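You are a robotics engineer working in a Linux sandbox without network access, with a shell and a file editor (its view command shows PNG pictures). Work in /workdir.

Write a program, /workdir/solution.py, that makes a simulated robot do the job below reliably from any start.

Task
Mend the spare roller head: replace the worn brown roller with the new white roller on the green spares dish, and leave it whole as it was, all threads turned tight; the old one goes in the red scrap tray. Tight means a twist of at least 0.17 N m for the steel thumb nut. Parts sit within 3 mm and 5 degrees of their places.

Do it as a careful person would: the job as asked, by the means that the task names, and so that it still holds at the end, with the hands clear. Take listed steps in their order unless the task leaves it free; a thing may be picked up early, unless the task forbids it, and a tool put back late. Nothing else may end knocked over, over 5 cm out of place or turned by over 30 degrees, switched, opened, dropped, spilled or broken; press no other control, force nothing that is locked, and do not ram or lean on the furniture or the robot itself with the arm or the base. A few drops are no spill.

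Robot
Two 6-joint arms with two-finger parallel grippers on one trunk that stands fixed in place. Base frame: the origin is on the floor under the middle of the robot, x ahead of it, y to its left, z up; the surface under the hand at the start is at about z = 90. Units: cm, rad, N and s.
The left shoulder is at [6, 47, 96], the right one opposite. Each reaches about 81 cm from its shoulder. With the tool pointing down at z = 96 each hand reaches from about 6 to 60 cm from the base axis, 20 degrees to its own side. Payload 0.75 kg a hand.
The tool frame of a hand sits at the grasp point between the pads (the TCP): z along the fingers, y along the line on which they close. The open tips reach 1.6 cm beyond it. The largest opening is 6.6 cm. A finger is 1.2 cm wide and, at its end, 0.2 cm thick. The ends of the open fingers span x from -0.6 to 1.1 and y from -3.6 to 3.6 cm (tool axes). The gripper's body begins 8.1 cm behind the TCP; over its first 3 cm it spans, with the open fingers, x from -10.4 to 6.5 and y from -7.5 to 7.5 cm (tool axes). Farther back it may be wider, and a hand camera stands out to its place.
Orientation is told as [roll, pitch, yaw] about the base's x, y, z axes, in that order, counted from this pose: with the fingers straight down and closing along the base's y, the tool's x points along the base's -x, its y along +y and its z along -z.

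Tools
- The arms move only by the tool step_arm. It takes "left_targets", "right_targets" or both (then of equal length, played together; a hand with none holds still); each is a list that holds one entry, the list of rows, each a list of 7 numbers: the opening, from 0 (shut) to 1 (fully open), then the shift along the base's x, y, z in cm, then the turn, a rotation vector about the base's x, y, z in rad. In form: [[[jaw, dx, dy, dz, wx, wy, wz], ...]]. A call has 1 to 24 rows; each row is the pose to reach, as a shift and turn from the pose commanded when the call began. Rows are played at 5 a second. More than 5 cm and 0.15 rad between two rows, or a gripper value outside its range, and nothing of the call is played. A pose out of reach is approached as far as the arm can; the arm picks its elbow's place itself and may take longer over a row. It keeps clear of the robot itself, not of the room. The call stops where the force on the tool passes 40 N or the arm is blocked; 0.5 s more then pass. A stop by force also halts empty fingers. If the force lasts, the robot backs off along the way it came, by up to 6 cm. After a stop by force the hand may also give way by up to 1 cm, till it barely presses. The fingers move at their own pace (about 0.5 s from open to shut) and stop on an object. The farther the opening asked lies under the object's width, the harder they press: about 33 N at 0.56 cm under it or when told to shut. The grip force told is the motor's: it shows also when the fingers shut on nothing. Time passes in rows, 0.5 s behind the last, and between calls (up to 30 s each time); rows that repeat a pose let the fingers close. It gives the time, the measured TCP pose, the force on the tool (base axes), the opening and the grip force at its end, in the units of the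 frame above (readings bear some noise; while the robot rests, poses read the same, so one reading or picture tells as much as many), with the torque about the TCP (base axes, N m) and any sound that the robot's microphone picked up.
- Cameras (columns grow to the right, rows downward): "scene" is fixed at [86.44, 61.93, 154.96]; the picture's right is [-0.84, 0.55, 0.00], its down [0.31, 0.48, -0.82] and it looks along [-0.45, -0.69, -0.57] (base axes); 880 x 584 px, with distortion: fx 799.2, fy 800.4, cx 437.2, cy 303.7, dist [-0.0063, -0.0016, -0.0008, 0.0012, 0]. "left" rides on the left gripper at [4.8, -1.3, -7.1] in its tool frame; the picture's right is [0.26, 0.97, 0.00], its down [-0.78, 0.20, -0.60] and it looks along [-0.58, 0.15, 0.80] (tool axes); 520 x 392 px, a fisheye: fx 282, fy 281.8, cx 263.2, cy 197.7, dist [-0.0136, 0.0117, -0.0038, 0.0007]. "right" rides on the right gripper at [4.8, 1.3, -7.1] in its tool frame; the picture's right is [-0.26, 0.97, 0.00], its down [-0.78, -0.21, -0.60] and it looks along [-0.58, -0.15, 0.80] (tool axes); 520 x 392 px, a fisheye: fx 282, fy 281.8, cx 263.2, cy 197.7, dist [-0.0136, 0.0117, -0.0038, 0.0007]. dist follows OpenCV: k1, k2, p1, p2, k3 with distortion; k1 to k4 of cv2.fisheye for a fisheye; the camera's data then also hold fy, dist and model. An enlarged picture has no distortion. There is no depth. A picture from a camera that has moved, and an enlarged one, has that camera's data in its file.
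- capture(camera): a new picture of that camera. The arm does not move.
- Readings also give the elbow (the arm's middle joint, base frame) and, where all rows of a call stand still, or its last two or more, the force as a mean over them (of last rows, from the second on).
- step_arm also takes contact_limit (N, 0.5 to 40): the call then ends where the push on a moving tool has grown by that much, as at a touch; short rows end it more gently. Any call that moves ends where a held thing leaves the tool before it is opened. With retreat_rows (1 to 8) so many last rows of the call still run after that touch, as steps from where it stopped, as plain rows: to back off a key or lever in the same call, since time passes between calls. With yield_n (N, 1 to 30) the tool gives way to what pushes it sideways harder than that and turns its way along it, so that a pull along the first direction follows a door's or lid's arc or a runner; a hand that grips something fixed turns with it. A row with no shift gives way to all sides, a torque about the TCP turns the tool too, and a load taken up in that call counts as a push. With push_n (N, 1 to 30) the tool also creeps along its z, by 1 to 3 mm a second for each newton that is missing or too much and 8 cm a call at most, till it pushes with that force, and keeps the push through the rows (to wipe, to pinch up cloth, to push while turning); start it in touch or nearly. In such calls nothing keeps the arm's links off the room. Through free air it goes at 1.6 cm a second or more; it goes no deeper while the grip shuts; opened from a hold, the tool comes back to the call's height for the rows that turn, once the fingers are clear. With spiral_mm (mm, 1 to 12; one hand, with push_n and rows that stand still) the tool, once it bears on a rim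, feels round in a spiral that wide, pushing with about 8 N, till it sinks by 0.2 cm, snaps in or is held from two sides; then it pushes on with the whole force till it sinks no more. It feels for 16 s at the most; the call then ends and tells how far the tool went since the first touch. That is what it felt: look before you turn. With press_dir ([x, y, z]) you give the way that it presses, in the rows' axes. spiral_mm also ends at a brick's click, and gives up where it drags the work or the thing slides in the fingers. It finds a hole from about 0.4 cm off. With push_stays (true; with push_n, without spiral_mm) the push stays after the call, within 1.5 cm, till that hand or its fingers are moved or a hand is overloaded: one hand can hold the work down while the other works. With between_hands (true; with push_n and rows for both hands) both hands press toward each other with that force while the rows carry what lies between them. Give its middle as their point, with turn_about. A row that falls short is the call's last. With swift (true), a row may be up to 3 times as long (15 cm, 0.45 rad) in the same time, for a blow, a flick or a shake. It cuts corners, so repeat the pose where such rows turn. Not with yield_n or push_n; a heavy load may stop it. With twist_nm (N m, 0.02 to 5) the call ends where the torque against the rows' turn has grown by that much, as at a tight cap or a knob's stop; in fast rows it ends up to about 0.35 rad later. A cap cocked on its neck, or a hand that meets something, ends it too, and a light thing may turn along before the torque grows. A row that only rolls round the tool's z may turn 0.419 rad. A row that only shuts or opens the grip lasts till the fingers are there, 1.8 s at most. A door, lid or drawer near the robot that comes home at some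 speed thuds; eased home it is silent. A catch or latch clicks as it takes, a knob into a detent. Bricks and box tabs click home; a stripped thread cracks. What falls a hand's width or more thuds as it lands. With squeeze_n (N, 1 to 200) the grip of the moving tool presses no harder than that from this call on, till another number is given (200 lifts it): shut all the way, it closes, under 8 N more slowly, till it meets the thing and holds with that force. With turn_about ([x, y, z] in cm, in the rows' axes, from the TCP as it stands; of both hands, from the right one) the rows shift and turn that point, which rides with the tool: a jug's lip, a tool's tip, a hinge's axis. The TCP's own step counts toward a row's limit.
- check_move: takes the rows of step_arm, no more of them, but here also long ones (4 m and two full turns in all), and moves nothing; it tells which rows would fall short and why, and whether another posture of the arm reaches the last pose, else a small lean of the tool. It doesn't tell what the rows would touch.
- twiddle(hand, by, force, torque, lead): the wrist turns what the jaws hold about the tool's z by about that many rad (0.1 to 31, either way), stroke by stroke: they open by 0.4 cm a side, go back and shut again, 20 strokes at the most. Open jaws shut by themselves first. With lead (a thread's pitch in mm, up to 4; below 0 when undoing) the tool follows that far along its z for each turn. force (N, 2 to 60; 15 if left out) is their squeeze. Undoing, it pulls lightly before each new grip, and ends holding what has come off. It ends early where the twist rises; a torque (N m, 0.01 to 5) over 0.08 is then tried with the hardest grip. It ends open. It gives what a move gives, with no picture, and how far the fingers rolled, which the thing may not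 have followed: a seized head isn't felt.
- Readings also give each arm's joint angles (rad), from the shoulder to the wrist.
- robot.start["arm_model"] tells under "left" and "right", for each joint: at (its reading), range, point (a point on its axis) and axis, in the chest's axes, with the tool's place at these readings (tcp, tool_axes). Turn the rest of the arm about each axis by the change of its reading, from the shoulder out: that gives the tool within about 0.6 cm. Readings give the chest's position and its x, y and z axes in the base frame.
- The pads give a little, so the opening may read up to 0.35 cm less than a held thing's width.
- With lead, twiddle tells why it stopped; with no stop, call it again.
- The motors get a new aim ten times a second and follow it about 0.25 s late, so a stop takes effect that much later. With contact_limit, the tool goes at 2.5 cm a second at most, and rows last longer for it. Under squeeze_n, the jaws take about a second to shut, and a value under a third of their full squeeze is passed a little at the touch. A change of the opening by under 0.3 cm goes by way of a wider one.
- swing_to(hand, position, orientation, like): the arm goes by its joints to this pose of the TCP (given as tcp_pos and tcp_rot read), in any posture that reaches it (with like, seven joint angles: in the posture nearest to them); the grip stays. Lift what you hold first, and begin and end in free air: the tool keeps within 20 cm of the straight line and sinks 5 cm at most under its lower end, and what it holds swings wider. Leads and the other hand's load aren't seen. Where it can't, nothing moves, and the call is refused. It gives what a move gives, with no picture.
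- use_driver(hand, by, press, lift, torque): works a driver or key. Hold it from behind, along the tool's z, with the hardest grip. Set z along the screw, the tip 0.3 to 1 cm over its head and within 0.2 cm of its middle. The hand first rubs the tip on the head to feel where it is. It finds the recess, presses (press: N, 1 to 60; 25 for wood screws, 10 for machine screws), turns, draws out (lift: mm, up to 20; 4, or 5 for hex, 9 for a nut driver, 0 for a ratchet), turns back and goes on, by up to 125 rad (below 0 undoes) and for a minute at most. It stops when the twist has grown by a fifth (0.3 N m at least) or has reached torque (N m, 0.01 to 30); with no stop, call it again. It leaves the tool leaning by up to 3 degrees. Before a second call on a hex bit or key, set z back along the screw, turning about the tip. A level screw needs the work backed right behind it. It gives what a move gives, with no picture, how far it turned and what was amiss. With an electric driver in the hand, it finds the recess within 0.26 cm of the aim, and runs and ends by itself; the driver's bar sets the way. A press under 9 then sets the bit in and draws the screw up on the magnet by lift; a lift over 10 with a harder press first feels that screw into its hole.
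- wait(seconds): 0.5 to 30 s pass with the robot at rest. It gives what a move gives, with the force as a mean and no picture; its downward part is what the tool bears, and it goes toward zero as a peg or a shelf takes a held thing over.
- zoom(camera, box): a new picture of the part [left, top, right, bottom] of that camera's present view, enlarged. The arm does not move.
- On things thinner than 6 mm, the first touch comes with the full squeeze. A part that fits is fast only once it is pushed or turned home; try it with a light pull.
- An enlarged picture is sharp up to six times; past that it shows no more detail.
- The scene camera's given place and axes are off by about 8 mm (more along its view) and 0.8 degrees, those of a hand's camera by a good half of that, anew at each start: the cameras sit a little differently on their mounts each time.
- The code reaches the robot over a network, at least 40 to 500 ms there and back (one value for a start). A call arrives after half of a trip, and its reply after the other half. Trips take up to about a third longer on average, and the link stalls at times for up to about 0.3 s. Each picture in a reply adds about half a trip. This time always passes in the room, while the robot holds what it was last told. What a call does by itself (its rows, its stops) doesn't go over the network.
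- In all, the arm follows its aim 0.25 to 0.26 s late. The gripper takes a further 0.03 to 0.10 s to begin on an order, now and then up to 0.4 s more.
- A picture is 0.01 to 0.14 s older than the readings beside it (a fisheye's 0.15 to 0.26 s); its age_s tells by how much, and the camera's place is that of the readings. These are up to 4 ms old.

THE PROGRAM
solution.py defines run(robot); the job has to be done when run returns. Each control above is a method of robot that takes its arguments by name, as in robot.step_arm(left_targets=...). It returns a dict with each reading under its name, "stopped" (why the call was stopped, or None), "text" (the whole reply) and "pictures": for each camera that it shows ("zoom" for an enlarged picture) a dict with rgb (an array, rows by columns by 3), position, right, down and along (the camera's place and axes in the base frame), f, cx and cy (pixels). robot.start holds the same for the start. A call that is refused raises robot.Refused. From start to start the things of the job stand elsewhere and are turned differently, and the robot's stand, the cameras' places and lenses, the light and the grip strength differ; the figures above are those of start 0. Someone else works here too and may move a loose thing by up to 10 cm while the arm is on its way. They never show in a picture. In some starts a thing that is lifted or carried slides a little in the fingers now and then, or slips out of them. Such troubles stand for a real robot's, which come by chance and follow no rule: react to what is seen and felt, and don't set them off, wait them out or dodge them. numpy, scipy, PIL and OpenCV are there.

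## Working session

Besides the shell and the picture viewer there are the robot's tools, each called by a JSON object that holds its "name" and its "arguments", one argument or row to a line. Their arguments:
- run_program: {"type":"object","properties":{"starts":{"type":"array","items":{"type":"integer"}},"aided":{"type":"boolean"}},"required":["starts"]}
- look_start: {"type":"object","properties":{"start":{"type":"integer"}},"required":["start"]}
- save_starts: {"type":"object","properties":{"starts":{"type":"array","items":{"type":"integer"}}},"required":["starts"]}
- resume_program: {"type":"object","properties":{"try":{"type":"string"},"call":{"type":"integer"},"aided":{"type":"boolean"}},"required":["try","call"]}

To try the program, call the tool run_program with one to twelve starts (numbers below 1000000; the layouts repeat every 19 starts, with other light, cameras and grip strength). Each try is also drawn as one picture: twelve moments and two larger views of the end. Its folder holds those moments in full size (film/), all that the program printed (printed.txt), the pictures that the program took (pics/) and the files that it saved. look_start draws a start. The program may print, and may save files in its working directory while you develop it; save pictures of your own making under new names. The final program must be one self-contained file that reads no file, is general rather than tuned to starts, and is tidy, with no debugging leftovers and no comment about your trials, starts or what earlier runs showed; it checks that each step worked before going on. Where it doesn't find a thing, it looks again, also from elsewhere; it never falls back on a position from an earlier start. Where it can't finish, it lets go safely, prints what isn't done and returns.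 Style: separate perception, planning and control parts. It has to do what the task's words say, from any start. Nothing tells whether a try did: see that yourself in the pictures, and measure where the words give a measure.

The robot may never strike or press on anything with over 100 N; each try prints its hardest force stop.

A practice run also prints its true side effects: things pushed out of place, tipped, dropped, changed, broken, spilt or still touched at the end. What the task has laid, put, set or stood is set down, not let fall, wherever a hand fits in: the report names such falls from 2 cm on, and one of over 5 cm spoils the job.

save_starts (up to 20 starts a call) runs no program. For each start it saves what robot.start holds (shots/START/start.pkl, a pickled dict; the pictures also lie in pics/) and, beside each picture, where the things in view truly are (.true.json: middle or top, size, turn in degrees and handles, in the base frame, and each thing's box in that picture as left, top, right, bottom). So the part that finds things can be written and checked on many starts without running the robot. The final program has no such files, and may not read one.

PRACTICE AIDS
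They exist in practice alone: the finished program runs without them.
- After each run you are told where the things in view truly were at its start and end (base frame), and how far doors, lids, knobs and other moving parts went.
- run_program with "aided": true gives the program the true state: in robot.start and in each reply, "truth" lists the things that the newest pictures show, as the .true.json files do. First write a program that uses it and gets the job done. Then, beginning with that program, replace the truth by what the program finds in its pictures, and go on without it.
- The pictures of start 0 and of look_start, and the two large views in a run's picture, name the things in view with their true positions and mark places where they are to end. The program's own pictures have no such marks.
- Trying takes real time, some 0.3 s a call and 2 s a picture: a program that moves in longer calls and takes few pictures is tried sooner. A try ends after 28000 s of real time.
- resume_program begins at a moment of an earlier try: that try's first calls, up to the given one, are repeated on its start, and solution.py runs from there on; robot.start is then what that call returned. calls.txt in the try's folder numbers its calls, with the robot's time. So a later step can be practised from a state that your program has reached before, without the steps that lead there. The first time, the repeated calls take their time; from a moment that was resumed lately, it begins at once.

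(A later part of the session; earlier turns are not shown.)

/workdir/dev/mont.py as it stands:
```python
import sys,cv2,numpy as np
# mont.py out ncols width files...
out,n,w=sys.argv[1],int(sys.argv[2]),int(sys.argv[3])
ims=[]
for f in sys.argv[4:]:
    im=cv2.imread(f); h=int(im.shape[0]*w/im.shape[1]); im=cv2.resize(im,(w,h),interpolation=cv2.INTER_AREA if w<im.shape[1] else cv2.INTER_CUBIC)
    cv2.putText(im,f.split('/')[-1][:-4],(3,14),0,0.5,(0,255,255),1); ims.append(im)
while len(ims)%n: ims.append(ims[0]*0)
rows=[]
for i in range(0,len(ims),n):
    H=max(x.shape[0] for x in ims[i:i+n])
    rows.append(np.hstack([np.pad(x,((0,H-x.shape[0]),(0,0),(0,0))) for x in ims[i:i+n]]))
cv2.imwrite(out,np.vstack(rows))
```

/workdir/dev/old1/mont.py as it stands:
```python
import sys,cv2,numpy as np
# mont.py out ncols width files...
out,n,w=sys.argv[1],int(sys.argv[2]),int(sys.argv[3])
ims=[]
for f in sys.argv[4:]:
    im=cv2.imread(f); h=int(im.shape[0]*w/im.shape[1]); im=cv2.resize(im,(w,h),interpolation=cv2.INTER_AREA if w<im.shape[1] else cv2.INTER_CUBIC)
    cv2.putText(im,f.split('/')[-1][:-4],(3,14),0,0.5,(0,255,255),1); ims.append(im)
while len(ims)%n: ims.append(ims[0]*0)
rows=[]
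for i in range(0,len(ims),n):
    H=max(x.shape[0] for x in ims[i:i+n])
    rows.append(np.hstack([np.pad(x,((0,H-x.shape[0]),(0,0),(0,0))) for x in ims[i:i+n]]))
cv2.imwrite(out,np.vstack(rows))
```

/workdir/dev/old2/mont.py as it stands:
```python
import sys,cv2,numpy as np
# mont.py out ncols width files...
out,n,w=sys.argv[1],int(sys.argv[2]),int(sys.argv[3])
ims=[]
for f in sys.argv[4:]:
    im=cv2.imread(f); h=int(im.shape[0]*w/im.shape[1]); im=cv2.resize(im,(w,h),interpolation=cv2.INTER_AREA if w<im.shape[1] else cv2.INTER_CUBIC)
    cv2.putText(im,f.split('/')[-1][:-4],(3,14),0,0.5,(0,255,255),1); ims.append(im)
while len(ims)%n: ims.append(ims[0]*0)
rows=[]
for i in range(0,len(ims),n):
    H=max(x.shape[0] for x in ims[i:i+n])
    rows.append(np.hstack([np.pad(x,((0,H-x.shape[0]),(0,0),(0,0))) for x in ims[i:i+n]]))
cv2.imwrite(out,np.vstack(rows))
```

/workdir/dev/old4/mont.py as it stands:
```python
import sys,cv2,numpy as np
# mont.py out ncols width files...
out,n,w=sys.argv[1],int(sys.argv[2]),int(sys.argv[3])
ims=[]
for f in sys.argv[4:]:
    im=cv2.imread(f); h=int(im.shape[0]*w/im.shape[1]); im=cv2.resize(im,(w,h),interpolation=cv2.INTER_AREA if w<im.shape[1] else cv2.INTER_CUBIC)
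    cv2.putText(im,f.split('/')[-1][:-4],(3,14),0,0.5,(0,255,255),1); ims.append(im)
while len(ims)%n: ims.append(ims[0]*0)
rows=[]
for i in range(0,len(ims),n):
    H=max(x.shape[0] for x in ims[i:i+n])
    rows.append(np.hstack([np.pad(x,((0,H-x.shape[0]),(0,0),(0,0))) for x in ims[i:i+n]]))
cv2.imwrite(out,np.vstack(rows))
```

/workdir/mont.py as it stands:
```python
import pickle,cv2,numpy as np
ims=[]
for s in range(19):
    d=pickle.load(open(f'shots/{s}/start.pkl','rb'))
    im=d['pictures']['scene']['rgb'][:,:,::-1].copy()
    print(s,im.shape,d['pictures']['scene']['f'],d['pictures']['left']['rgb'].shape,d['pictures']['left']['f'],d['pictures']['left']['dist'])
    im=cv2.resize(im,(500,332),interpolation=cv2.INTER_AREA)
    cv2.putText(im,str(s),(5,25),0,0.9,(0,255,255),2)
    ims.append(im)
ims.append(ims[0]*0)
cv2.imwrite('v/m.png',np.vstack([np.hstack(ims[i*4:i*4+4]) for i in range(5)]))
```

```bash
cd /workdir; sed -n 1790,2160p solution.py
```

```text
            drift = apply(self.reading_at(joints), PAD) - start
            aims.append(self.reading_at(joints - self.fine_change(drift)))
        return aims


# ======================================================================================
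# Control: one hand's work with the parts
# ======================================================================================

NUT_PITCH, THREAD_LENGTH, NUT_LOOSE = 0.1, 0.6, 0.45
WRIST_RANGE = 2.8
STROKE_RISE = NUT_PITCH * WRIST_RANGE / np.pi
LIGHT_SQUEEZE = 14
SEATING_TWIST = 0.12
TIGHT_READING = 0.25  # the 0.17 N m asked for, and the wrist's friction


class Hand:
    def __init__(self, link, side, scene):
        self.arm, self.scene = Arm(link, side), scene
        self.eye = Eye(self.arm, scene)
        self.resting = False

    # ---- moving and looking ----

    def go(self, target):
        """Go to a pose without touching anything; a load is carried low."""
        arm, scene, self.resting = self.arm, self.scene, False
        if not arm.aim_known:
            if arm.tool[2, 3] < SAFE_Z:
                arm.travel(overhead(arm, arm.tool), pace=1.5, free=False)
            arm.swing(arm.aim)
        error = pose_error(target, arm.tool)
        if np.linalg.norm(error[:2]) < 1.5 and np.linalg.norm(error[3:]) < 0.5:
            arm.travel(target)
        elif arm.load and not scene.head_lost and abs(twist_to(arm, target)) < MOST_TWIST:
            arm.travel(*low_route(arm, scene, target), pace=2.5)
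        else:
            arm.travel(*high_route(arm, target))
        self.check_load()

    def check_load(self):
        if self.arm.has_lost_load():
            raise Setback(f"the {self.arm.load.name} slipped out of the fingers")

    def check_hold(self):
        if not self.eye.sight_load():
            raise Setback(f"the {self.arm.load.name} does not sit well in the fingers")

    def open_if_empty(self):
        arm = self.arm
        if arm.has_lost_load():
            arm.load.lost, arm.load.place, arm.load = True, self.load_place(), None
        if not arm.load and arm.jaw == 0:
            arm.release(opening_for(arm.opening))

    def rest(self):
        arm = self.arm
        if not self.resting:
            if arm.tool[2, 3] < SAFE_Z + 5:
                self.go(within_reach(arm, raised(arm.tool, SAFE_Z + 6 - arm.tool[2, 3])))
            arm.swing(rest_pose(arm))
            self.resting = True

    def look_from(self, target):
        if not self.arm.load:
            self.arm.jaw = FULL_OPENING
        self.go(off_wall(target, self.scene.site()))

    def look_at_head(self, yaw=0.0):
        """Go where the camera sees the whole head."""
        middle = apply(self.scene.head, UP * BLOCK_TOP)
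        self.look_from(viewpoint(self.arm, middle, 13, 3.5, 0.6 * bearing(self.arm, middle) + yaw))

    def calibrate(self):
        """Find out how the camera sits on the hand, and then how the arm's readings err."""
        arm, fits = self.arm, []
        side = self.scene.head[:3, 3] * (1, 0, 1) + (2, 0.55 * arm.shoulder[1], 0)
        self.look_from(viewpoint(arm, side, 22, yaw=0.0))
        for target in backdrops(arm, self.eye.view()):
            self.look_from(target)
            fits.append(self.eye.sight_fingers())
            if fits[-1].support > 0.92:
                break
        if not fits or best_fit(fits).support < 0.75:
            raise Setback(f"the {arm.side} camera does not make out the fingers")
        arm.mount = best_fit(fits).place
        for yaw in (0.4, 0.0):
            self.look_at_head(yaw)
            self.eye.sight_head()

    # ---- taking and putting ----

    def hover_over(self, part, goals, above):
        """Go above a part and take a close look at it; return the tool's pose to grip it in."""
        arm, scene = self.arm, self.scene
        for _ in range(4):
            expected, hold = scene.place_of(part), plan_hold(arm, scene, part, goals)
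            arm.jaw = opening_for(grip_of(part, expected)[1])
            self.go(within_reach(arm, drawn_back(expected @ inverse(hold), above)))
            if part.seated:
                self.eye.sight_head()
            elif not self.eye.sight_part(part):
                raise Setback(f"the {part.name} is not where it was")
            change = pose_error(scene.place_of(part), expected)
            if goals and abs(tilt_of(scene.place_of(part)) - tilt_of(expected)) > 0.4:
                raise Setback(f"the {part.name} has toppled")
            if np.linalg.norm(change[:3]) < 0.7 and np.linalg.norm(change[3:]) < 0.2:
                return scene.place_of(part) @ inverse(hold)
        raise Setback(f"the {part.name} does not lie still")

    def take(self, part, goals=()):
        """Pick a part up, in a way that suits one of some goals."""
        arm, scene = self.arm, self.scene
        above = part.height + 0.8 + part.radius / 3 * (not scene.stands(part))
        target = self.hover_over(part, goals, above)
        part.failed_grips.append(target)
        arm.settle(within_reach(arm, drawn_back(target, above - 0.4), LEAST_ELBOW), across=0.3, height=0.8, tries=2)
        scene.head_touched |= part.seated
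        arm.travel(target, pace=1.0)
        arm.settle(target, across=0.15)
        self.grip(part)
        if not self.lift(part):
            raise Setback(f"the {part.name} does not lift")
        part.failed_grips.clear()

    def grip(self, part):
        arm = self.arm
        arm.shut()
        if abs(arm.opening - grip_of(part, self.scene.place_of(part))[1] + 0.1) > 0.3:
            part.lost = True
            raise Setback(f"the fingers missed the {part.name}")

    def lift(self, part):
        """Raise the gripped part clear of its pins or stud; if it is held back, let go and tell so."""
        arm, start, place = self.arm, self.arm.tool, self.scene.place_of(part)
        rise, was_seated = BENCH_Z + part.entry_z + 0.8 - place[2, 3] if part.seated else 1.0, part.seated
        arm.load, arm.hold, arm.held_width = part, inverse(start) @ place, arm.opening
        part.seated, part.place, part.misses = False, None, []
        if isinstance(part, Cover):
            arm.hold[1, 3] = 0
        asked = risen = 0.0
        while risen < rise - 0.4:
            asked = min(asked + 1.4, max(rise + 0.3, asked + 0.5))
            arm.travel(within_reach(arm, raised(start, asked), LEAST_ELBOW), pace=0.5, free=False)
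            self.check_load()
            risen = arm.tool[2, 3] - start[2, 3]
            if asked - risen > (0.7 if arm.value("contact_force")[2] < -12 else 1.8):
                arm.travel(start, pace=0.5, free=False)
                arm.load, part.seated, part.place = None, was_seated, place
                arm.release(opening_for(arm.opening))
                return False
        part.rise = 0.0
        self.check_hold()
        return True

    def load_place(self):
        return self.arm.tool @ self.arm.hold

    def choose(self, goals):
        """The place, of some goals, that suits the way the load is held."""
        arm = self.arm
        return plan_release(arm, self.scene.obstacles(arm.load), arm.load, arm.hold, opening_for(arm.opening), goals)[1]

    def tool_for(self, place, height=0.0):
        """The tool's pose that holds the load at some height above a place."""
        return within_reach(self.arm, raised(place, height) @ inverse(self.arm.hold), LEAST_ELBOW)

    def bear_down(self):
        """Lower the load until it stands on something."""
        for _ in range(7):
            went = self.arm.press(self.arm.hold[:3, 3], 0.6)
            self.check_load()
            if went < 0.2:
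                return
        raise Setback(f"nothing bears the {self.arm.load.name}")

    def let_go(self):
        arm, part, seen = self.arm, self.arm.load, self.load_place()
        arm.load, part.place = None, levelled(seen) if tilt_of(seen) < 0.6 else seen
        arm.release(min(arm.opening + 1.3, FULL_OPENING))
        arm.travel(within_reach(arm, raised(arm.tool, part.height + 1.0)), pace=1.0)

    def bring_over(self, point, height):
        """Carry the load to some height above a point; return the pose that it is to have on that point."""
        part = self.arm.load
        place = self.choose(rest_goals(self.arm, part, point, part.tilts + part.loose_tilts))
        self.go(self.tool_for(place, height))
        return place

    def set_down(self, place):
        arm, part = self.arm, self.arm.load
        self.eye.sight_load()
        arm.travel(self.tool_for(place, 0.3), pace=0.8)
        self.bear_down()
        if self.load_place()[2, 3] > place[2, 3] + 0.7:
            self.scene.bare &= distance_to(place[:3, 3]) > 2
            raise Setback(f"something is under the {part.name}")
        self.let_go()
        if not self.eye.sight_part(part):
            raise Setback(f"the {part.name} did not stay where it was put")

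    def park(self, spot=None):
        """Put the load down on a free place of the bench: the one given, or one nearby."""
        arm, part = self.arm, self.arm.load
        spot = parking_spot(arm, self.scene) if spot is None else spot
        place = self.bring_over(spot, CARRY_HEIGHT)
        if self.eye.vivid_share(spot, part.radius + 1.0) > 0.2:
            raise Setback(f"the place for the {part.name} is taken")
        self.set_down(place)

    def put_in_tray(self):
        floor = apply(self.scene.tray, UP * TRAY_FLOOR)
        place = self.bring_over(floor, 3.6)
        if self.eye.vivid_share(floor, 3.0) < 0.75:
            raise Setback("the scrap tray is not where it was")
        self.set_down(place)

    def slip_on(self):
        """Find the pins or studs with the load's holes."""
        arm, scene, part = self.arm, self.scene, self.arm.load
        on_head = inverse(scene.head) @ raised(self.choose(seat_goals(scene, part)), part.entry_z - part.seat_z)
        for attempt in range(6):
            if attempt % 2 == 0:
                self.go(self.tool_for(scene.head @ on_head, 1.2))
                self.eye.sight_head()
                self.check_hold()
            entry, point = scene.head @ on_head, arm.hold[:3, 3]
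            scene.head_touched = True
            arm.settle(self.tool_for(entry, 0.3), point, across=0.08, height=0.15, yaw=0.008)
            arm.feel_around(point, entry[:3, 3] - UP * 0.4, 0.3 + 0.04 * attempt)
            self.check_load()
            if self.load_place()[2, 3] < entry[2, 3] - 0.2:
                return
            arm.steer(arm.fine_change(UP * 0.4, point), free=False)
        raise Setback(f"the {part.name} does not go on")

    def gap(self):
        return self.load_place()[2, 3] - BENCH_Z - self.arm.load.seat_z

    def fit_on(self):
        """Put the load on its pins or studs, and all the way down."""
        arm, part = self.arm, self.arm.load
        self.slip_on()
        for _ in range(5):
            point, gap = arm.hold[:3, 3], self.gap()
            if gap < 0.15:
                break
            arm.travel(raised(arm.tool, -min(gap, 1.0)), pace=0.4, free=False)
            if self.gap() > max(gap - 0.4, 0.15):
                arm.feel_around(point, apply(arm.tool, point) - UP * 0.5, 0.35)
        self.bear_down()
        self.eye.sight_load()
        if self.gap() > 0.3:
            raise Setback(f"the {part.name} does not go all the way down")
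        self.let_go()
        part.seated = True

    # ---- thumb nuts ----

    def nut_pose(self, nut, higher=0.0):
        """The tool on a nut's axis, leaning no more than the arm needs."""
        seat = (self.scene.head @ nut.seat)[:3, 3]
        lean = lean_for(self.arm, seat + UP * (nut.entry_z - nut.seat_z + nut.top_grip[0] + PAD[2]), NUT_ELBOW)
        return hand_pose(self.arm, seat + UP * (nut.rise + nut.top_grip[0] + 0.5 * lean + higher), lean, PAD)

    def look_at_nut(self, nut):
        self.arm.jaw = opening_for(nut.top_grip[1])
        self.go(within_reach(self.arm, self.nut_pose(nut, 2.3)))
        if not self.eye.sight_seat(nut):
            nut.seated, nut.lost, nut.place = False, True, self.scene.head @ nut.seat
            raise Setback("a thumb nut is not on its stud")

    def reach_for_nut(self, nut):
        self.arm.settle(within_reach(self.arm, self.nut_pose(nut, 1.9), LEAST_ELBOW), across=0.3, height=0.8, tries=2)
        self.scene.head_touched = True
        self.arm.travel(self.nut_pose(nut), pace=1.0)
        self.arm.settle(self.nut_pose(nut), across=0.15)

    def as_rolled(self, target):
        """A pose turned about the pads' middle to where the wrist is rolled now."""
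        return target @ pose(PAD) @ upright(0, 0, 0, yaw_of(inverse(target) @ self.arm.tool)) @ pose(-PAD)

    def wind_back(self, nut, wrist):
        """Open, and roll the wrist to an angle while the tool comes back onto the nut's axis."""
        arm, target = self.arm, self.nut_pose(nut)
        rest, command = arm.aim_for(np.zeros(6)), arm.command_for(arm.correction(self.as_rolled(target), PAD))
        aims = [rest] * 3 + course(rest, arm.reading_at(command), 2.0) + arm.rolled(command, wrist - arm.joints[5])
        arm.move(aims, [arm.jaw] + [4.4] * (len(aims) - 1))
        arm.settle(self.as_rolled(target), across=0.2, height=0.22, yaw=1.0, tries=3)

    def stroke(self, nut, angle, bias, squeeze, twist=None, step=ROLL_STEP):
        """Grip a nut and roll the wrist, pulling up by `bias`; tell whether the twist rose to the one given."""
        arm = self.arm
        command = arm.command_for(np.zeros(6)) + arm.fine_change(UP * bias)
        aims = arm.rolled(command, angle, step)
        arm.move([arm.aim, arm.reading_at(command)], [0.0, 0.0], squeeze_n=squeeze)
        if abs(arm.opening - nut.top_grip[1]) > 0.4:
            raise Setback("the fingers missed a thumb nut")
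        before, limit = arm.joints[5], {"twist_nm": twist} if twist else {}
        stopped = arm.send(aims, **limit)
        travel = NUT_PITCH * (arm.joints[5] - before) / (2 * np.pi)
        nut.rise, nut.undone = np.clip(np.array([nut.rise, nut.undone]) + travel, 0, THREAD_LENGTH)
        if stopped and not (twist and "torque" in stopped):
            raise Setback(f"the {arm.side} arm was {stopped}")
        return bool(stopped)

    def lift_nut(self, nut):
        if abs(self.arm.joints[5]) > 0.5:
            self.wind_back(nut, 0.0)
        self.grip(nut)
        return self.lift(nut)

    def unscrew(self, nut):
        """Undo a nut until it lifts off its stud: with the hardest grip while it resists, else fast and lightly."""
        self.look_at_nut(nut)
        self.reach_for_nut(nut)
        if nut.rise > NUT_LOOSE and self.lift_nut(nut):
            return
        strokes, resists = (THREAD_LENGTH - max(nut.rise - 0.2, 0)) / STROKE_RISE, True
        for _ in range(16):
            self.wind_back(nut, -WRIST_RANGE)
            if resists:
                self.stroke(nut, 0.6, 0.0, FULL_SQUEEZE)
            last, bias = strokes <= 0, 0.1 if nut.rise < 0.35 else -0.2
            angle = (0 if last else WRIST_RANGE) - self.arm.joints[5]
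            resists = self.stroke(nut, angle, bias, LIGHT_SQUEEZE, SEATING_TWIST)
            strokes -= not resists
            if (last or (resists and nut.rise > NUT_LOOSE)) and self.lift_nut(nut):
                return
        raise Setback("a thumb nut does not come off")

    def start_thread(self):
        """Put the nut in the fingers on its stud and give it its first turn."""
        arm, nut = self.arm, self.arm.load
        self.slip_on()
        arm.press(arm.hold[:3, 3], 0.4)
        arm.load, nut.seated, nut.rise, nut.undone = None, True, THREAD_LENGTH, THREAD_LENGTH
        self.stroke(nut, -WRIST_RANGE - arm.joints[5], -0.6, LIGHT_SQUEEZE)
        self.wind_back(nut, 0.0)

    def run_down(self, nut):
        """Turn a nut until it resists, at first fast and lightly, then slowly and firmly; tell whether it does."""
        self.look_at_nut(nut)
        self.reach_for_nut(nut)
        while min(nut.undone, nut.rise + 0.15) > 2 * STROKE_RISE:
            self.wind_back(nut, WRIST_RANGE)
            if self.stroke(nut, -2 * WRIST_RANGE, -0.2, LIGHT_SQUEEZE, SEATING_TWIST):
                break
        for _ in range(6):
            self.wind_back(nut, 1.75)
            resists = self.stroke(nut, -3.5, -0.1, FULL_SQUEEZE, SEATING_TWIST, 0.148)
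            if resists:
                break
        self.wind_back(nut, 0.0)
        return resists

    def tighten(self, nut):
        """Give a seated nut short turns with the hardest grip until it is tight; return the twist that was read.

        The twist rises and falls as the pads slip over the nut's ridges, so the turns differ in length.
        """
        arm, nut.rise = self.arm, 0.0
        self.reach_for_nut(nut)
        for angle in (0.39, 0.26, 0.52, 0.13, 0.33):
            self.stroke(nut, -angle, 0.0, FULL_SQUEEZE, step=0.1)
            twist = -arm.value("torque") @ arm.tool[:3, 2]
            self.wind_back(nut, 0.0)
            if twist > TIGHT_READING:
                return twist
        raise Setback("a thumb nut does not get tight")
```

```bash
cd /workdir; ls runs/040_start58/film; P=runs/040_start58/pics; python mont.py v/s58a.png 4 380 $P/255_right.png $P/256_zoom.png $P/261_right.png $P/262_zoom.png $P/266_zoom.png $P/268_zoom.png $P/270_zoom.png $P/283_zoom.png $P/285_zoom.png $P/288_right.png $P/289_zoom.png $P/293_zoom.png $P/295_zoom.png $P/297_zoom.png $P/300_zoom.png $P/303_zoom.png $P/307_zoom.png $P/311_zoom.png $P/314_right.png $P/315_zoom.png; sed -n 2222,2432p solution.py
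```

```text
00_0s.png
01_45s.png
02_86s.png
03_124s.png
04_183s.png
05_265s.png
06_333s.png
07_467s.png
08_646s.png
09_804s.png
10_947s.png
11_1052s.png
0 (584, 880, 3) 799.2 (392, 520, 3) 282.0 [-0.0136  0.0117 -0.0038  0.0007]
1 (584, 880, 3) 683.9 (392, 520, 3) 282.0 [-0.0136  0.0117 -0.0038  0.0007]
2 (584, 880, 3) 799.2 (392, 520, 3) 282.0 [-0.0136  0.0117 -0.0038  0.0007]
3 (584, 880, 3) 799.2 (392, 520, 3) 282.0 [-0.0136  0.0117 -0.0038  0.0007]
4 (584, 880, 3) 655.7 (392, 520, 3) 282.0 [-0.0136  0.0117 -0.0038  0.0007]
5 (584, 880, 3) 799.2 (392, 520, 3) 282.0 [-0.0136  0.0117 -0.0038  0.0007]
6 (584, 880, 3) 799.2 (392, 520, 3) 282.0 [-0.0136  0.0117 -0.0038  0.0007]
7 (584, 880, 3) 799.2 (392, 520, 3) 282.0 [-0.0136  0.0117 -0.0038  0.0007]
8 (584, 880, 3) 799.2 (392, 520, 3) 282.0 [-0.0136  0.0117 -0.0038  0.0007]
9 (584, 880, 3) 789.9 (392, 520, 3) 282.0 [-0.0136  0.0117 -0.0038  0.0007]
10 (584, 880, 3) 799.2 (392, 520, 3) 282.0 [-0.0136  0.0117 -0.0038  0.0007]
11 (584, 880, 3) 690.8 (392, 520, 3) 282.0 [-0.0136  0.0117 -0.0038  0.0007]
12 (584, 880, 3) 799.2 (392, 520, 3) 282.0 [-0.0136  0.0117 -0.0038  0.0007]
13 (584, 880, 3) 799.2 (392, 520, 3) 282.0 [-0.0136  0.0117 -0.0038  0.0007]
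14 (584, 880, 3) 603.2 (392, 520, 3) 282.0 [-0.0136  0.0117 -0.0038  0.0007]
15 (584, 880, 3) 799.2 (392, 520, 3) 282.0 [-0.0136  0.0117 -0.0038  0.0007]
16 (584, 880, 3) 799.2 (392, 520, 3) 282.0 [-0.0136  0.0117 -0.0038  0.0007]
17 (584, 880, 3) 799.2 (392, 520, 3) 282.0 [-0.0136  0.0117 -0.0038  0.0007]
18 (584, 880, 3) 595.1 (392, 520, 3) 282.0 [-0.0136  0.0117 -0.0038  0.0007]
            self.find_head()
        for hand in self.hands:
            if hand.arm.load:
                hand.park()

    def finish(self):
        """Put down what is still held, and take the hands away."""
        for hand in sorted(self.hands, key=lambda hand: hand.resting):
            for _ in range(TRIES):
                try:
                    hand.open_if_empty()
                    if hand.arm.load:
                        hand.park()
                    hand.rest()
                    break
                except Setback as setback:
                    print(f"Taking the {hand.arm.side} hand away: {setback}")

    # ---- choosing a hand ----

    def clear_way_for(self, arm):
        for hand in self.hands:
            if hand.arm is not arm:
                hand.rest()

    def hand_of(self, arm, calibrated=True):
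        """An arm's hand, ready to work, with the other one out of its way."""
        self.clear_way_for(arm)
        hand = self.hands[self.arms.index(arm)]
        if calibrated and not arm.calibration.lessons:
            hand.calibrate()
        return hand

    def hand_for(self, point):
        """The hand that works best at a point; the one at work is preferred."""
        return self.hand_of(min(self.hands, key=lambda hand: effort(hand.arm, point) + 0.15 * hand.resting).arm)

    def hand_to_take(self, part):
        """The hand that gets the best grip on a part; the one at work is preferred."""
        best = min(self.hands, key=lambda hand: best_grasp(hand.arm, self.scene, part)[0] + hand.resting)
        return self.hand_of(best.arm)

    # ---- finding things ----

    def sweep(self, middle, calibrated=True):
        """Bring the hands to look at the bench, around a point and then all along; yield the hand at each stop."""
        points = lookout_points(self.scene.site(), middle)
        for hand in sorted(self.hands, key=lambda hand: (not can_look_at(hand.arm, points[0]), hand.resting)):
            for point in [point for point in points if can_look_at(hand.arm, point)]:
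                self.hand_of(hand.arm, calibrated).look_from(lookout(hand.arm, point, self.vain_searches))
                yield hand
            points = [point for point in points if not can_look_at(hand.arm, point)]

    def find_head(self):
        scene = self.scene
        for hand in self.sweep(scene.site(), calibrated=False):
            if hand.eye.spot_head():
                scene.head_lost = False
                if hand.arm.calibration.lessons and not hand.arm.load:
                    hand.look_at_head()
                    hand.eye.sight_head()
                return
        raise NotFound("roller head")

    def survey(self):
        scene, finds = self.scene, []
        if scene.head is None:
            self.find_head()
        for count, hand in enumerate(self.sweep(scene.site())):
            view = hand.eye.view(scene.new.contrast)
            if scene.tray is None:
                scene.tray = find_tray(view)
            if scene.new.lost and not any(score > LIKELY for score, _ in finds):
                finds += hand.eye.spot_part(scene.new, view)
            if count >= 5 and scene.tray is not None and self.confirm(scene.new, finds, LIKELY):
                return
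        if scene.tray is None:
            raise NotFound("scrap tray")
        if not self.confirm(scene.new, finds, 0.4):
            raise NotFound(scene.new.name)

    def find_tray(self):
        """Look at the tray anew; return the hand that sees it."""
        for hand in self.sweep(self.scene.tray[:3, 3]):
            if hand.eye.sight_tray():
                return hand
        raise NotFound("scrap tray")

    def confirm(self, part, finds, least):
        """Take a closer look at the best of some finds, while they score enough; tell whether the part is found."""
        def worth(find):
            return find[0] - 0.15 * sum(np.linalg.norm(part.middle(find[1]) - miss) < 1.5 for miss in part.misses)

        while part.lost:
            finds.sort(key=worth)
            if not finds or worth(finds[-1]) < least:
                return False
            part.place = finds.pop()[1]
            hand = self.hand_for(part.place[:3, 3])
            hand.look_from(viewpoint(hand.arm, part.middle(part.place), 7, 2.0))
            hand.eye.sight_part(part, 0.5)
        return True

    def search_head(self, part):
        """Look at the head from two sides; yield what may be a part on it or near it."""
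        for yaw in (0.0, 1.0):
            hand = self.hand_for(self.scene.site())
            hand.look_at_head(yaw)
            yield [] if hand.eye.sight_seat(part) else hand.eye.spot_part(part, on_head=True)

    def locate(self, part):
        """Look for a part that has been moved or has fallen, on the head and on the bench, the nearer first."""
        scene, finds = self.scene, []
        if not part.lost:
            return
        last = levelled(scene.place_of(part))
        part.seated, part.place, part.heading = False, last, yaw_of(last)
        searches = self.search_head(part), (hand.eye.spot_part(part) for hand in self.sweep(last[:3, 3]))
        for seen in chain(*(searches if np.linalg.norm(last[:2, 3] - scene.site()[:2]) < 10 else reversed(searches))):
            finds += seen
            if self.confirm(part, finds, LIKELY):
                return
        if not self.confirm(part, finds, 0.4):
            part.place = last
            raise NotFound(part.name)

    # ---- moving parts ----

    def stand_up(self, part):
        """Make sure that a part is seated or stands on the bench; if it has toppled, turn it up bit by bit."""
        for _ in range(6):
            self.locate(part)
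            if self.scene.stands(part):
                return
            hand = self.hand_to_take(part)
            hand.take(part)
            hand.park()
        raise Setback(f"the {part.name} does not stand up")

    def fetch(self, part, point, goals_for):
        """Get a part into the hand that can best bring it to a point; return that hand."""
        arm, spot = plan_carry(self.arms, self.scene, part, point)
        if spot is not None:
            helper = self.hand_of(next(other for other in self.arms if other is not arm))
            helper.take(part, rest_goals(helper.arm, part, spot))
            helper.park(spot)
        hand = self.hand_of(arm)
        hand.take(part, goals_for(arm))
        return hand

    def take_off(self, part):
        self.stand_up(part)
        if part.seated:
            hand = self.hand_for(self.scene.place_of(part)[:3, 3])
            if isinstance(part, Nut):
                hand.unscrew(part)
            else:
                hand.take(part)
            hand.park()

    def pick_out_worn_roller(self):
        hand = self.hand_for(self.scene.site())
        for yaw in (0.0, 0.7, -0.7):
            hand.look_at_head(yaw)
            if hand.eye.sight_worn_roller():
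                return
        raise Setback("no brown roller is to be seen in the head")

    def scrap(self):
        scene = self.scene
        if scene.worn is None:
            self.pick_out_worn_roller()
        worn, hand = scene.worn, self.find_tray()
        if scene.in_tray(worn):
            hand.eye.sight_part(worn)
        self.locate(worn)
        if not scene.in_tray(worn):
            floor = apply(scene.tray, UP * TRAY_FLOOR)
            self.fetch(worn, floor, lambda arm: rest_goals(arm, worn, floor, worn.tilts)).put_in_tray()

    def put_on(self, part):
        scene = self.scene
        self.stand_up(part)
        if not part.seated or part.rise > SEAT_TOLERANCE:
            hand = self.fetch(part, (scene.head @ part.seat)[:3, 3] + UP * 2, lambda _: seat_goals(scene, part))
            hand.fit_on()
            if not hand.eye.sight_seat(part) or part.rise > SEAT_TOLERANCE:
                part.lost = True
                raise Setback(f"the {part.name} does not sit in its place")

    def fasten(self, nut):
        scene = self.scene
        seat = (scene.head @ nut.seat)[:3, 3]
        self.stand_up(nut)
        if not nut.seated:
            self.fetch(nut, seat, lambda _: seat_goals(scene, nut)).start_thread()
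        hand = self.hand_for(seat)
        resists = hand.run_down(nut)
        hand.look_at_nut(nut)
        if nut.rise > NUT_TOLERANCE:
            self.take_off(nut)
            raise Setback("a thumb nut has stuck on its stud" if resists else "a thumb nut has not caught its thread")
        twist = hand.tighten(nut)
        print(f"A thumb nut is tight: the wrist read a twist of {twist:.2f} N m.")


def run(robot):
    job = Job(robot)
    undone = job.work()
    job.finish()
    print("Not done: " + "; ".join(undone) if undone else "The roller head is mended.")
```

View /workdir/v/s58a.png

```text
The path /workdir/v/s58a.png does not exist. Please provide a valid path.
```

```bash
cd /workdir; P=runs/040_start58/pics; python dev/mont.py v/s58a.png 4 380 $P/255_right.png $P/256_zoom.png $P/261_right.png $P/262_zoom.png $P/266_zoom.png $P/268_zoom.png $P/270_zoom.png $P/283_zoom.png $P/285_zoom.png $P/288_right.png $P/289_zoom.png $P/293_zoom.png $P/295_zoom.png $P/297_zoom.png $P/300_zoom.png $P/303_zoom.png $P/307_zoom.png $P/311_zoom.png $P/314_right.png $P/315_zoom.png; ls -la v/s58a.png
```

```text
-rw-r--r-- 1 agent agent 2869477 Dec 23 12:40 v/s58a.png
```

View /workdir/v/s58a.png

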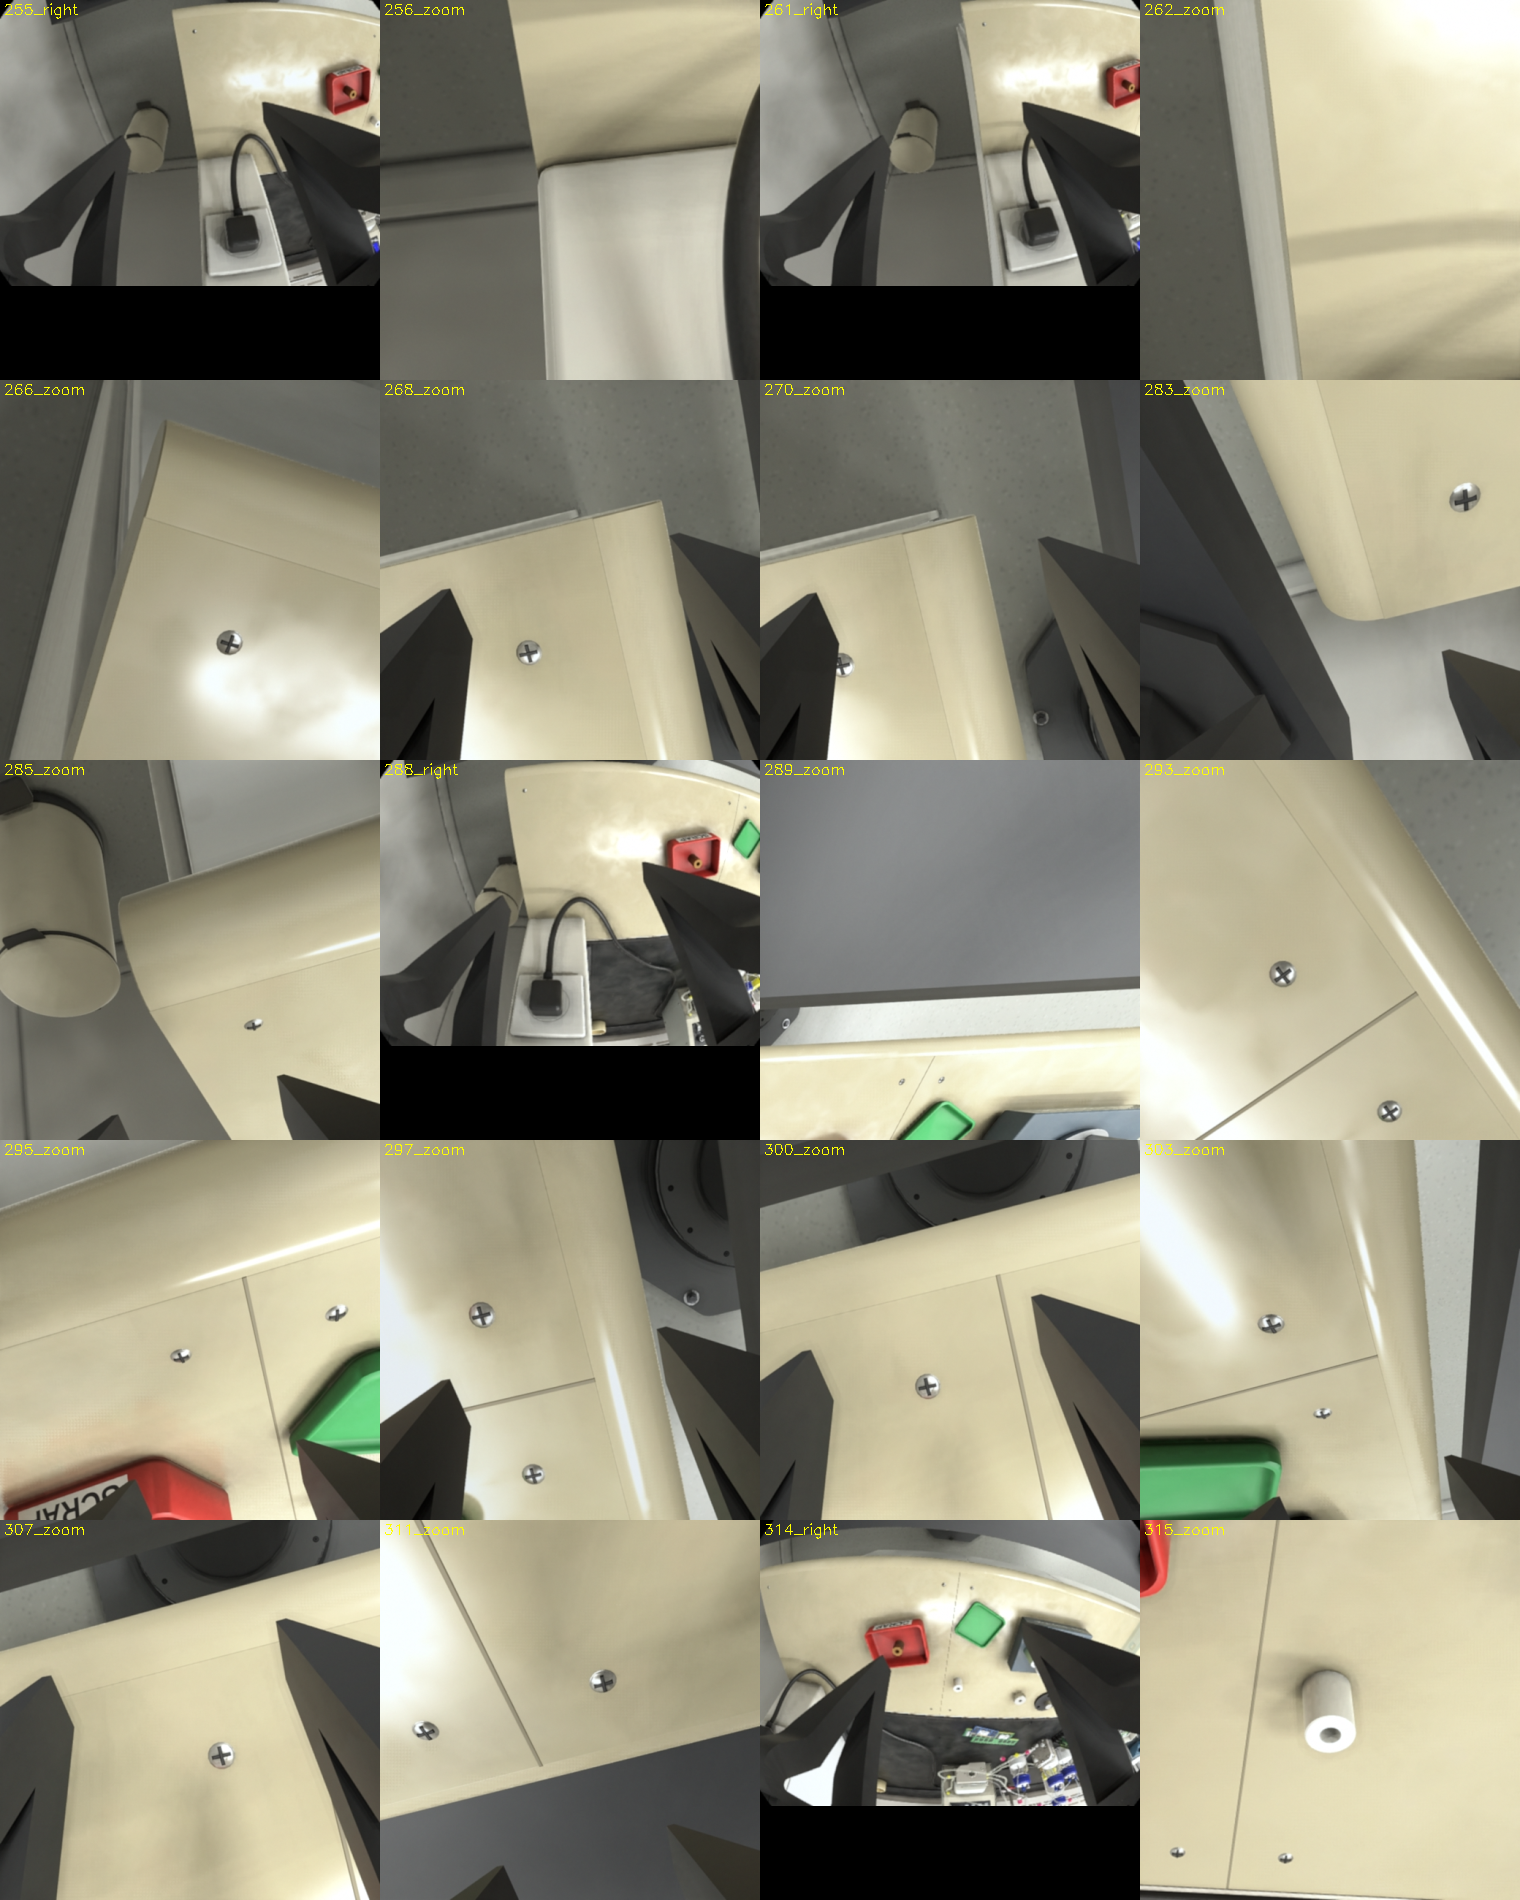

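```bash
cd /workdir; P=runs/040_start58/pics; python dev/mont.py v/s58b.png 4 380 $P/037_right.png $P/039_zoom.png $P/042_right.png $P/044_right.png $P/047_zoom.png $P/052_left.png $P/055_left.png $P/056_zoom.png $P/057_left.png $P/062_zoom.png $P/065_right.png $P/066_zoom.png $P/067_zoom.png $P/068_zoom.png $P/071_zoom.png $P/073_zoom.png; sed -n 935,1147p solution.py
```

```text
        self.tray = None
        self.bare = np.zeros(CELLS.shape[:2], bool)
        self.nuts = [Nut(0, STUD_Y), Nut(0, -STUD_Y)]
        self.cover, self.plate = Cover(0, 0), Plate(0, 0)
        self.rollers = [Roller(*pin) for pin in PINS]
        self.worn, self.new = None, Roller(0, 0, seated=False)
        self.new.name, self.new.lost = "new roller", True
        self.parts = [*self.nuts, self.cover, self.plate, *self.rollers, self.new]

    def place_of(self, part):
        return raised(self.head @ part.seat, part.rise) if part.seated else part.place

    def head_solids(self, without=None):
        return head_shape() + [solid for part in self.parts if part.seated and part is not without
                               for solid in part.shape(*(part.seat[:3, 3] + UP * part.rise))]

    def lying_about(self, without=None):
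        return [part for part in self.parts
                if not part.seated and not part.lost and part.place is not None and part is not without]

    def bodies(self, without=None):
        """All that stands on the bench, as (solids, pose)."""
        bodies = [(part.shape(), part.place) for part in self.lying_about(without)]
        if self.tray is not None:
            bodies.append((tray_walls(), self.tray))
        return bodies + [(self.head_solids(without), self.head)]

    def site(self):
        return BENCH_MIDDLE if self.head is None else self.head[:3, 3]

    def obstacles(self, without=None):
        return self.bodies(without) + [side_wall(self.site())]

    def bench(self):
        """The cells of the bench as far as it has been seen, and a little beyond."""
        return surrounded_by(largest_patch(share_near(self.bare, 1.0) > 0.95), 3.0)

    def stands(self, part):
        """Tell whether a part is seated or upright on the bench."""
        return part.seated or (tilt_of(part.place) < 0.08 and part.place[2, 3] < BENCH_Z + 1.2)

    def in_tray(self, part):
        if part not in self.lying_about() or self.tray is None:
            return False
        return (np.abs(apply(inverse(self.tray), part.middle(part.place))[:2]) < (3.2, 4.2)).all()


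class Eye:
    """A hand's camera. It takes pictures from where the arm is."""

    def __init__(self, arm, scene):
        self.arm, self.scene = arm, scene

    def hand_in_front(self, margin=0.1):
        arm = self.arm
        load = [(arm.load.shape(), arm.mount @ arm.hold, margin)] if arm.load else []
        return [(finger_shape(arm.opening), arm.mount, margin), *load]

    def all_in_front(self, without=None):
        """What may hide things, as (solids, pose in the camera's frame, margin)."""
        back = inverse(self.arm.camera)
        bodies = [] if self.scene.head_lost else self.scene.bodies(without)
        return self.hand_in_front(0.15) + [(solids, back @ place, 0.1) for solids, place in bodies]

    def view(self, contrast=1.0):
        """A view of the bench; with a calibrated arm it also goes into the map of bare places."""
        arm, scene = self.arm, self.scene
        view = View(arm.capture(contrast), arm.camera, self.hand_in_front(0.2))
        if arm.calibration.lessons:
            scene.bare = (scene.bare | view.bare) & ~(view.seen & view.vivid)
        return view

    def close_up(self, part, place, margin):
        """An enlarged picture of a part, posed in the camera's frame; or the plain one, if that is better exposed."""
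        picture = self.arm.zoom(part.middle(place), part.radius + margin, part.contrast)
        rays = picture.rays(np.moveaxis(np.mgrid[:picture.width:8, :picture.height:8], 0, -1))
        if picture.glare(rays) < 0.25:
            return picture
        plain = self.arm.capture(part.contrast)
        return plain if plain.glare(rays) < 0.7 * picture.glare(rays) else picture

    def sight_fingers(self):
        arm = self.arm
        picture = arm.zoom(np.array([0, 0, 10.0]), 6.0)
        return fit_fingers(picture, inverse(picture.place) @ arm.reading)

    def spot_head(self):
        scene = self.scene
        place = find_head(self.view(), scene.head_solids())
        if place is not None:
            scene.head, scene.head_touched = upright(*place[:2, 3], BENCH_Z, yaw_of(place)), True
        return place is not None

    def sight_head(self):
        """Correct the arm's calibration by the head, or the head's pose if that may have changed."""
        arm, scene = self.arm, self.scene
        fit = fit_head(arm.capture(), scene.head_solids(), inverse(arm.camera) @ scene.head,
                       apply(inverse(scene.head), arm.tool[:3, 3]), self.hand_in_front())
        scene.head_lost = fit is None
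        if fit is None:
            raise Setback("the roller head is not where it was")

        def follow():
            seen = arm.camera @ fit.place
            scene.head, scene.head_touched = upright(*seen[:2, 3], BENCH_Z, yaw_of(seen)), False

        error = pose_error(arm.camera @ fit.place, scene.head)
        far_off = np.linalg.norm(error * (1, 1, 0, 0, 0, 15)) > 0.8
        moved = scene.head_touched or (far_off and arm.calibration.lessons > 2)
        if moved:
            follow()
        tool = inverse(fit.place) @ arm.mount
        carry, doubt = adjoint(inverse(tool)), fit.covariance + moved * np.diag([4.0, 4.0, 0, 0, 0, 0.02])
        arm.calibration.learn(arm.joints, arm.reading, scene.head @ tool, carry @ doubt @ carry.T)
        if moved:
            follow()
        return fit.place

    def sight_seat(self, part):
        """Tell whether a part is on its pins or stud, and note how far above its seat."""
        scene, head = self.scene, self.sight_head()
        seat, others = head @ part.seat, self.hand_in_front() + [(scene.head_solids(part), head, 0.0)]
        picture = self.close_up(part, seat, 2.0)
        fit = fit_on_seat(picture, part, seat, others)
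        if fit.support < 0.4 or not part.may_be(colour_of(picture, part, fit.place, others)):
            return False
        part.seated, part.lost, part.rise = True, False, max((inverse(seat) @ fit.place)[2, 3], 0.0)
        return True

    def sight_worn_roller(self):
        """Tell whether just one of the head's rollers is brown, and note which."""
        scene, head = self.scene, self.sight_head()
        picture = self.arm.zoom(apply(head, UP * PLATE_SEAT), 5.0)
        brown = [roller for roller in scene.rollers if is_brown(colour_of(
            picture, roller, head @ roller.seat, self.hand_in_front() + [(scene.head_solids(roller), head, 0.0)]))]
        if len(brown) == 1:
            scene.worn = brown[0]
            scene.worn.name, scene.worn.may_be, scene.new.seat = "worn roller", is_brown, scene.worn.seat
        return len(brown) == 1

    def examine(self, part, place, doubt):
        """How well a part matches a close-up of a place, from 0 to 1, and its pose there."""
        arm, scene, others = self.arm, self.scene, self.all_in_front(part)
        picture = self.close_up(part, inverse(arm.camera) @ place, 1.5 + doubt)
        fit = fit_part(View(picture, arm.camera, others), part, place, doubt)
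        as_before = pose(rotation=turn((0, -0.3, 0)) @ turn(UP * part.heading))
        seen = part.aligned(arm.camera @ fit.place, as_before if part.lost else place)
        middle = part.middle(seen)
        edge_on = part.radius > part.height and abs(unit(middle - arm.camera[:3, 3]) @ seen[:3, 2]) < 0.25
        apart = room(middle, scene.bodies(part)) > min(part.height / 2 - 0.6, 0.2)
        possible = (fit.count > 50 * part.radius + 20 and apart and not edge_on and scene.bench()[cell_of(middle)]
                    and part.may_be(colour_of(picture, part, fit.place, others)))
        return fit.support * possible, levelled(seen) if tilt_of(seen) < 0.08 else seen

    def sight_part(self, part, least=0.45):
        """Tell whether a part is about where it is thought to be, and note exactly where."""
        support, seen = self.examine(part, part.place, 1.2)
        part.lost = support < least
        if part.lost:
            part.misses.append(part.middle(part.place))
        else:
            part.place = seen
        return not part.lost

    def suspects(self, part, view, on_head):
        """Where a part may be in a view, as (pose, how far off that may be, what else speaks for it)."""
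        scene, view.others = self.scene, self.all_in_front(part)
        bodies, around = scene.bodies(part), share_near(scene.bare, part.radius + 4).clip(max=0.5)
        if isinstance(part, Cover):
            yield from ((place, 3.0, 0.2) for place in tinted_places(view, scene.bench()))
        else:
            yield from ((place, 0.8, 0.2 * around[cell_of(part.middle(place))])
                        for place in likely_places(view, part, scene.bench()) if room(part.middle(place), bodies) > 0)
        if on_head:
            yield from ((place, 0.8, 0.05) for place in likely_perches(view, part, scene.head, bodies))

    def spot_part(self, part, view=None, on_head=False):
        """What looks like a part in a view, by default a new one, as (score, pose)."""
        finds, view = [], view or self.view(part.contrast)
        for place, doubt, credit in self.suspects(part, view, on_head):
            support, seen = self.examine(part, place, doubt)
            if support > 0.45:
                finds.append((support + credit, seen))
            if support + credit > 0.78:
                break
        return finds

    def sight_tray(self):
        """Tell whether the tray is seen, and note where."""
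        tray = find_tray(self.view())
        if tray is not None:
            self.scene.tray = tray
        return tray is not None

    def vivid_share(self, point, radius):
        """How much of what is seen around a point has a strong colour, as the tray and the dish have."""
        view = self.view()
        near = view.seen & (distance_to(point) < radius)
        return view.vivid[near].sum() / max(near.sum(), 1)

    def sight_load(self):
        """Tell whether the load is seen in the fingers, and note how it sits there."""
        arm, part = self.arm, self.arm.load
        picture = self.close_up(part, arm.mount @ arm.hold, 1.5)
        fit = fit_load(picture, part, arm.hold, arm.mount, [(finger_shape(arm.opening), arm.mount, 0.08)])
        if fit.support > 0.3:
            arm.hold = inverse(arm.mount) @ fit.place
        return fit.support > 0.3


# ======================================================================================
# Planning: from where to look, which hand takes a part and how, and where it is put
# ======================================================================================
```

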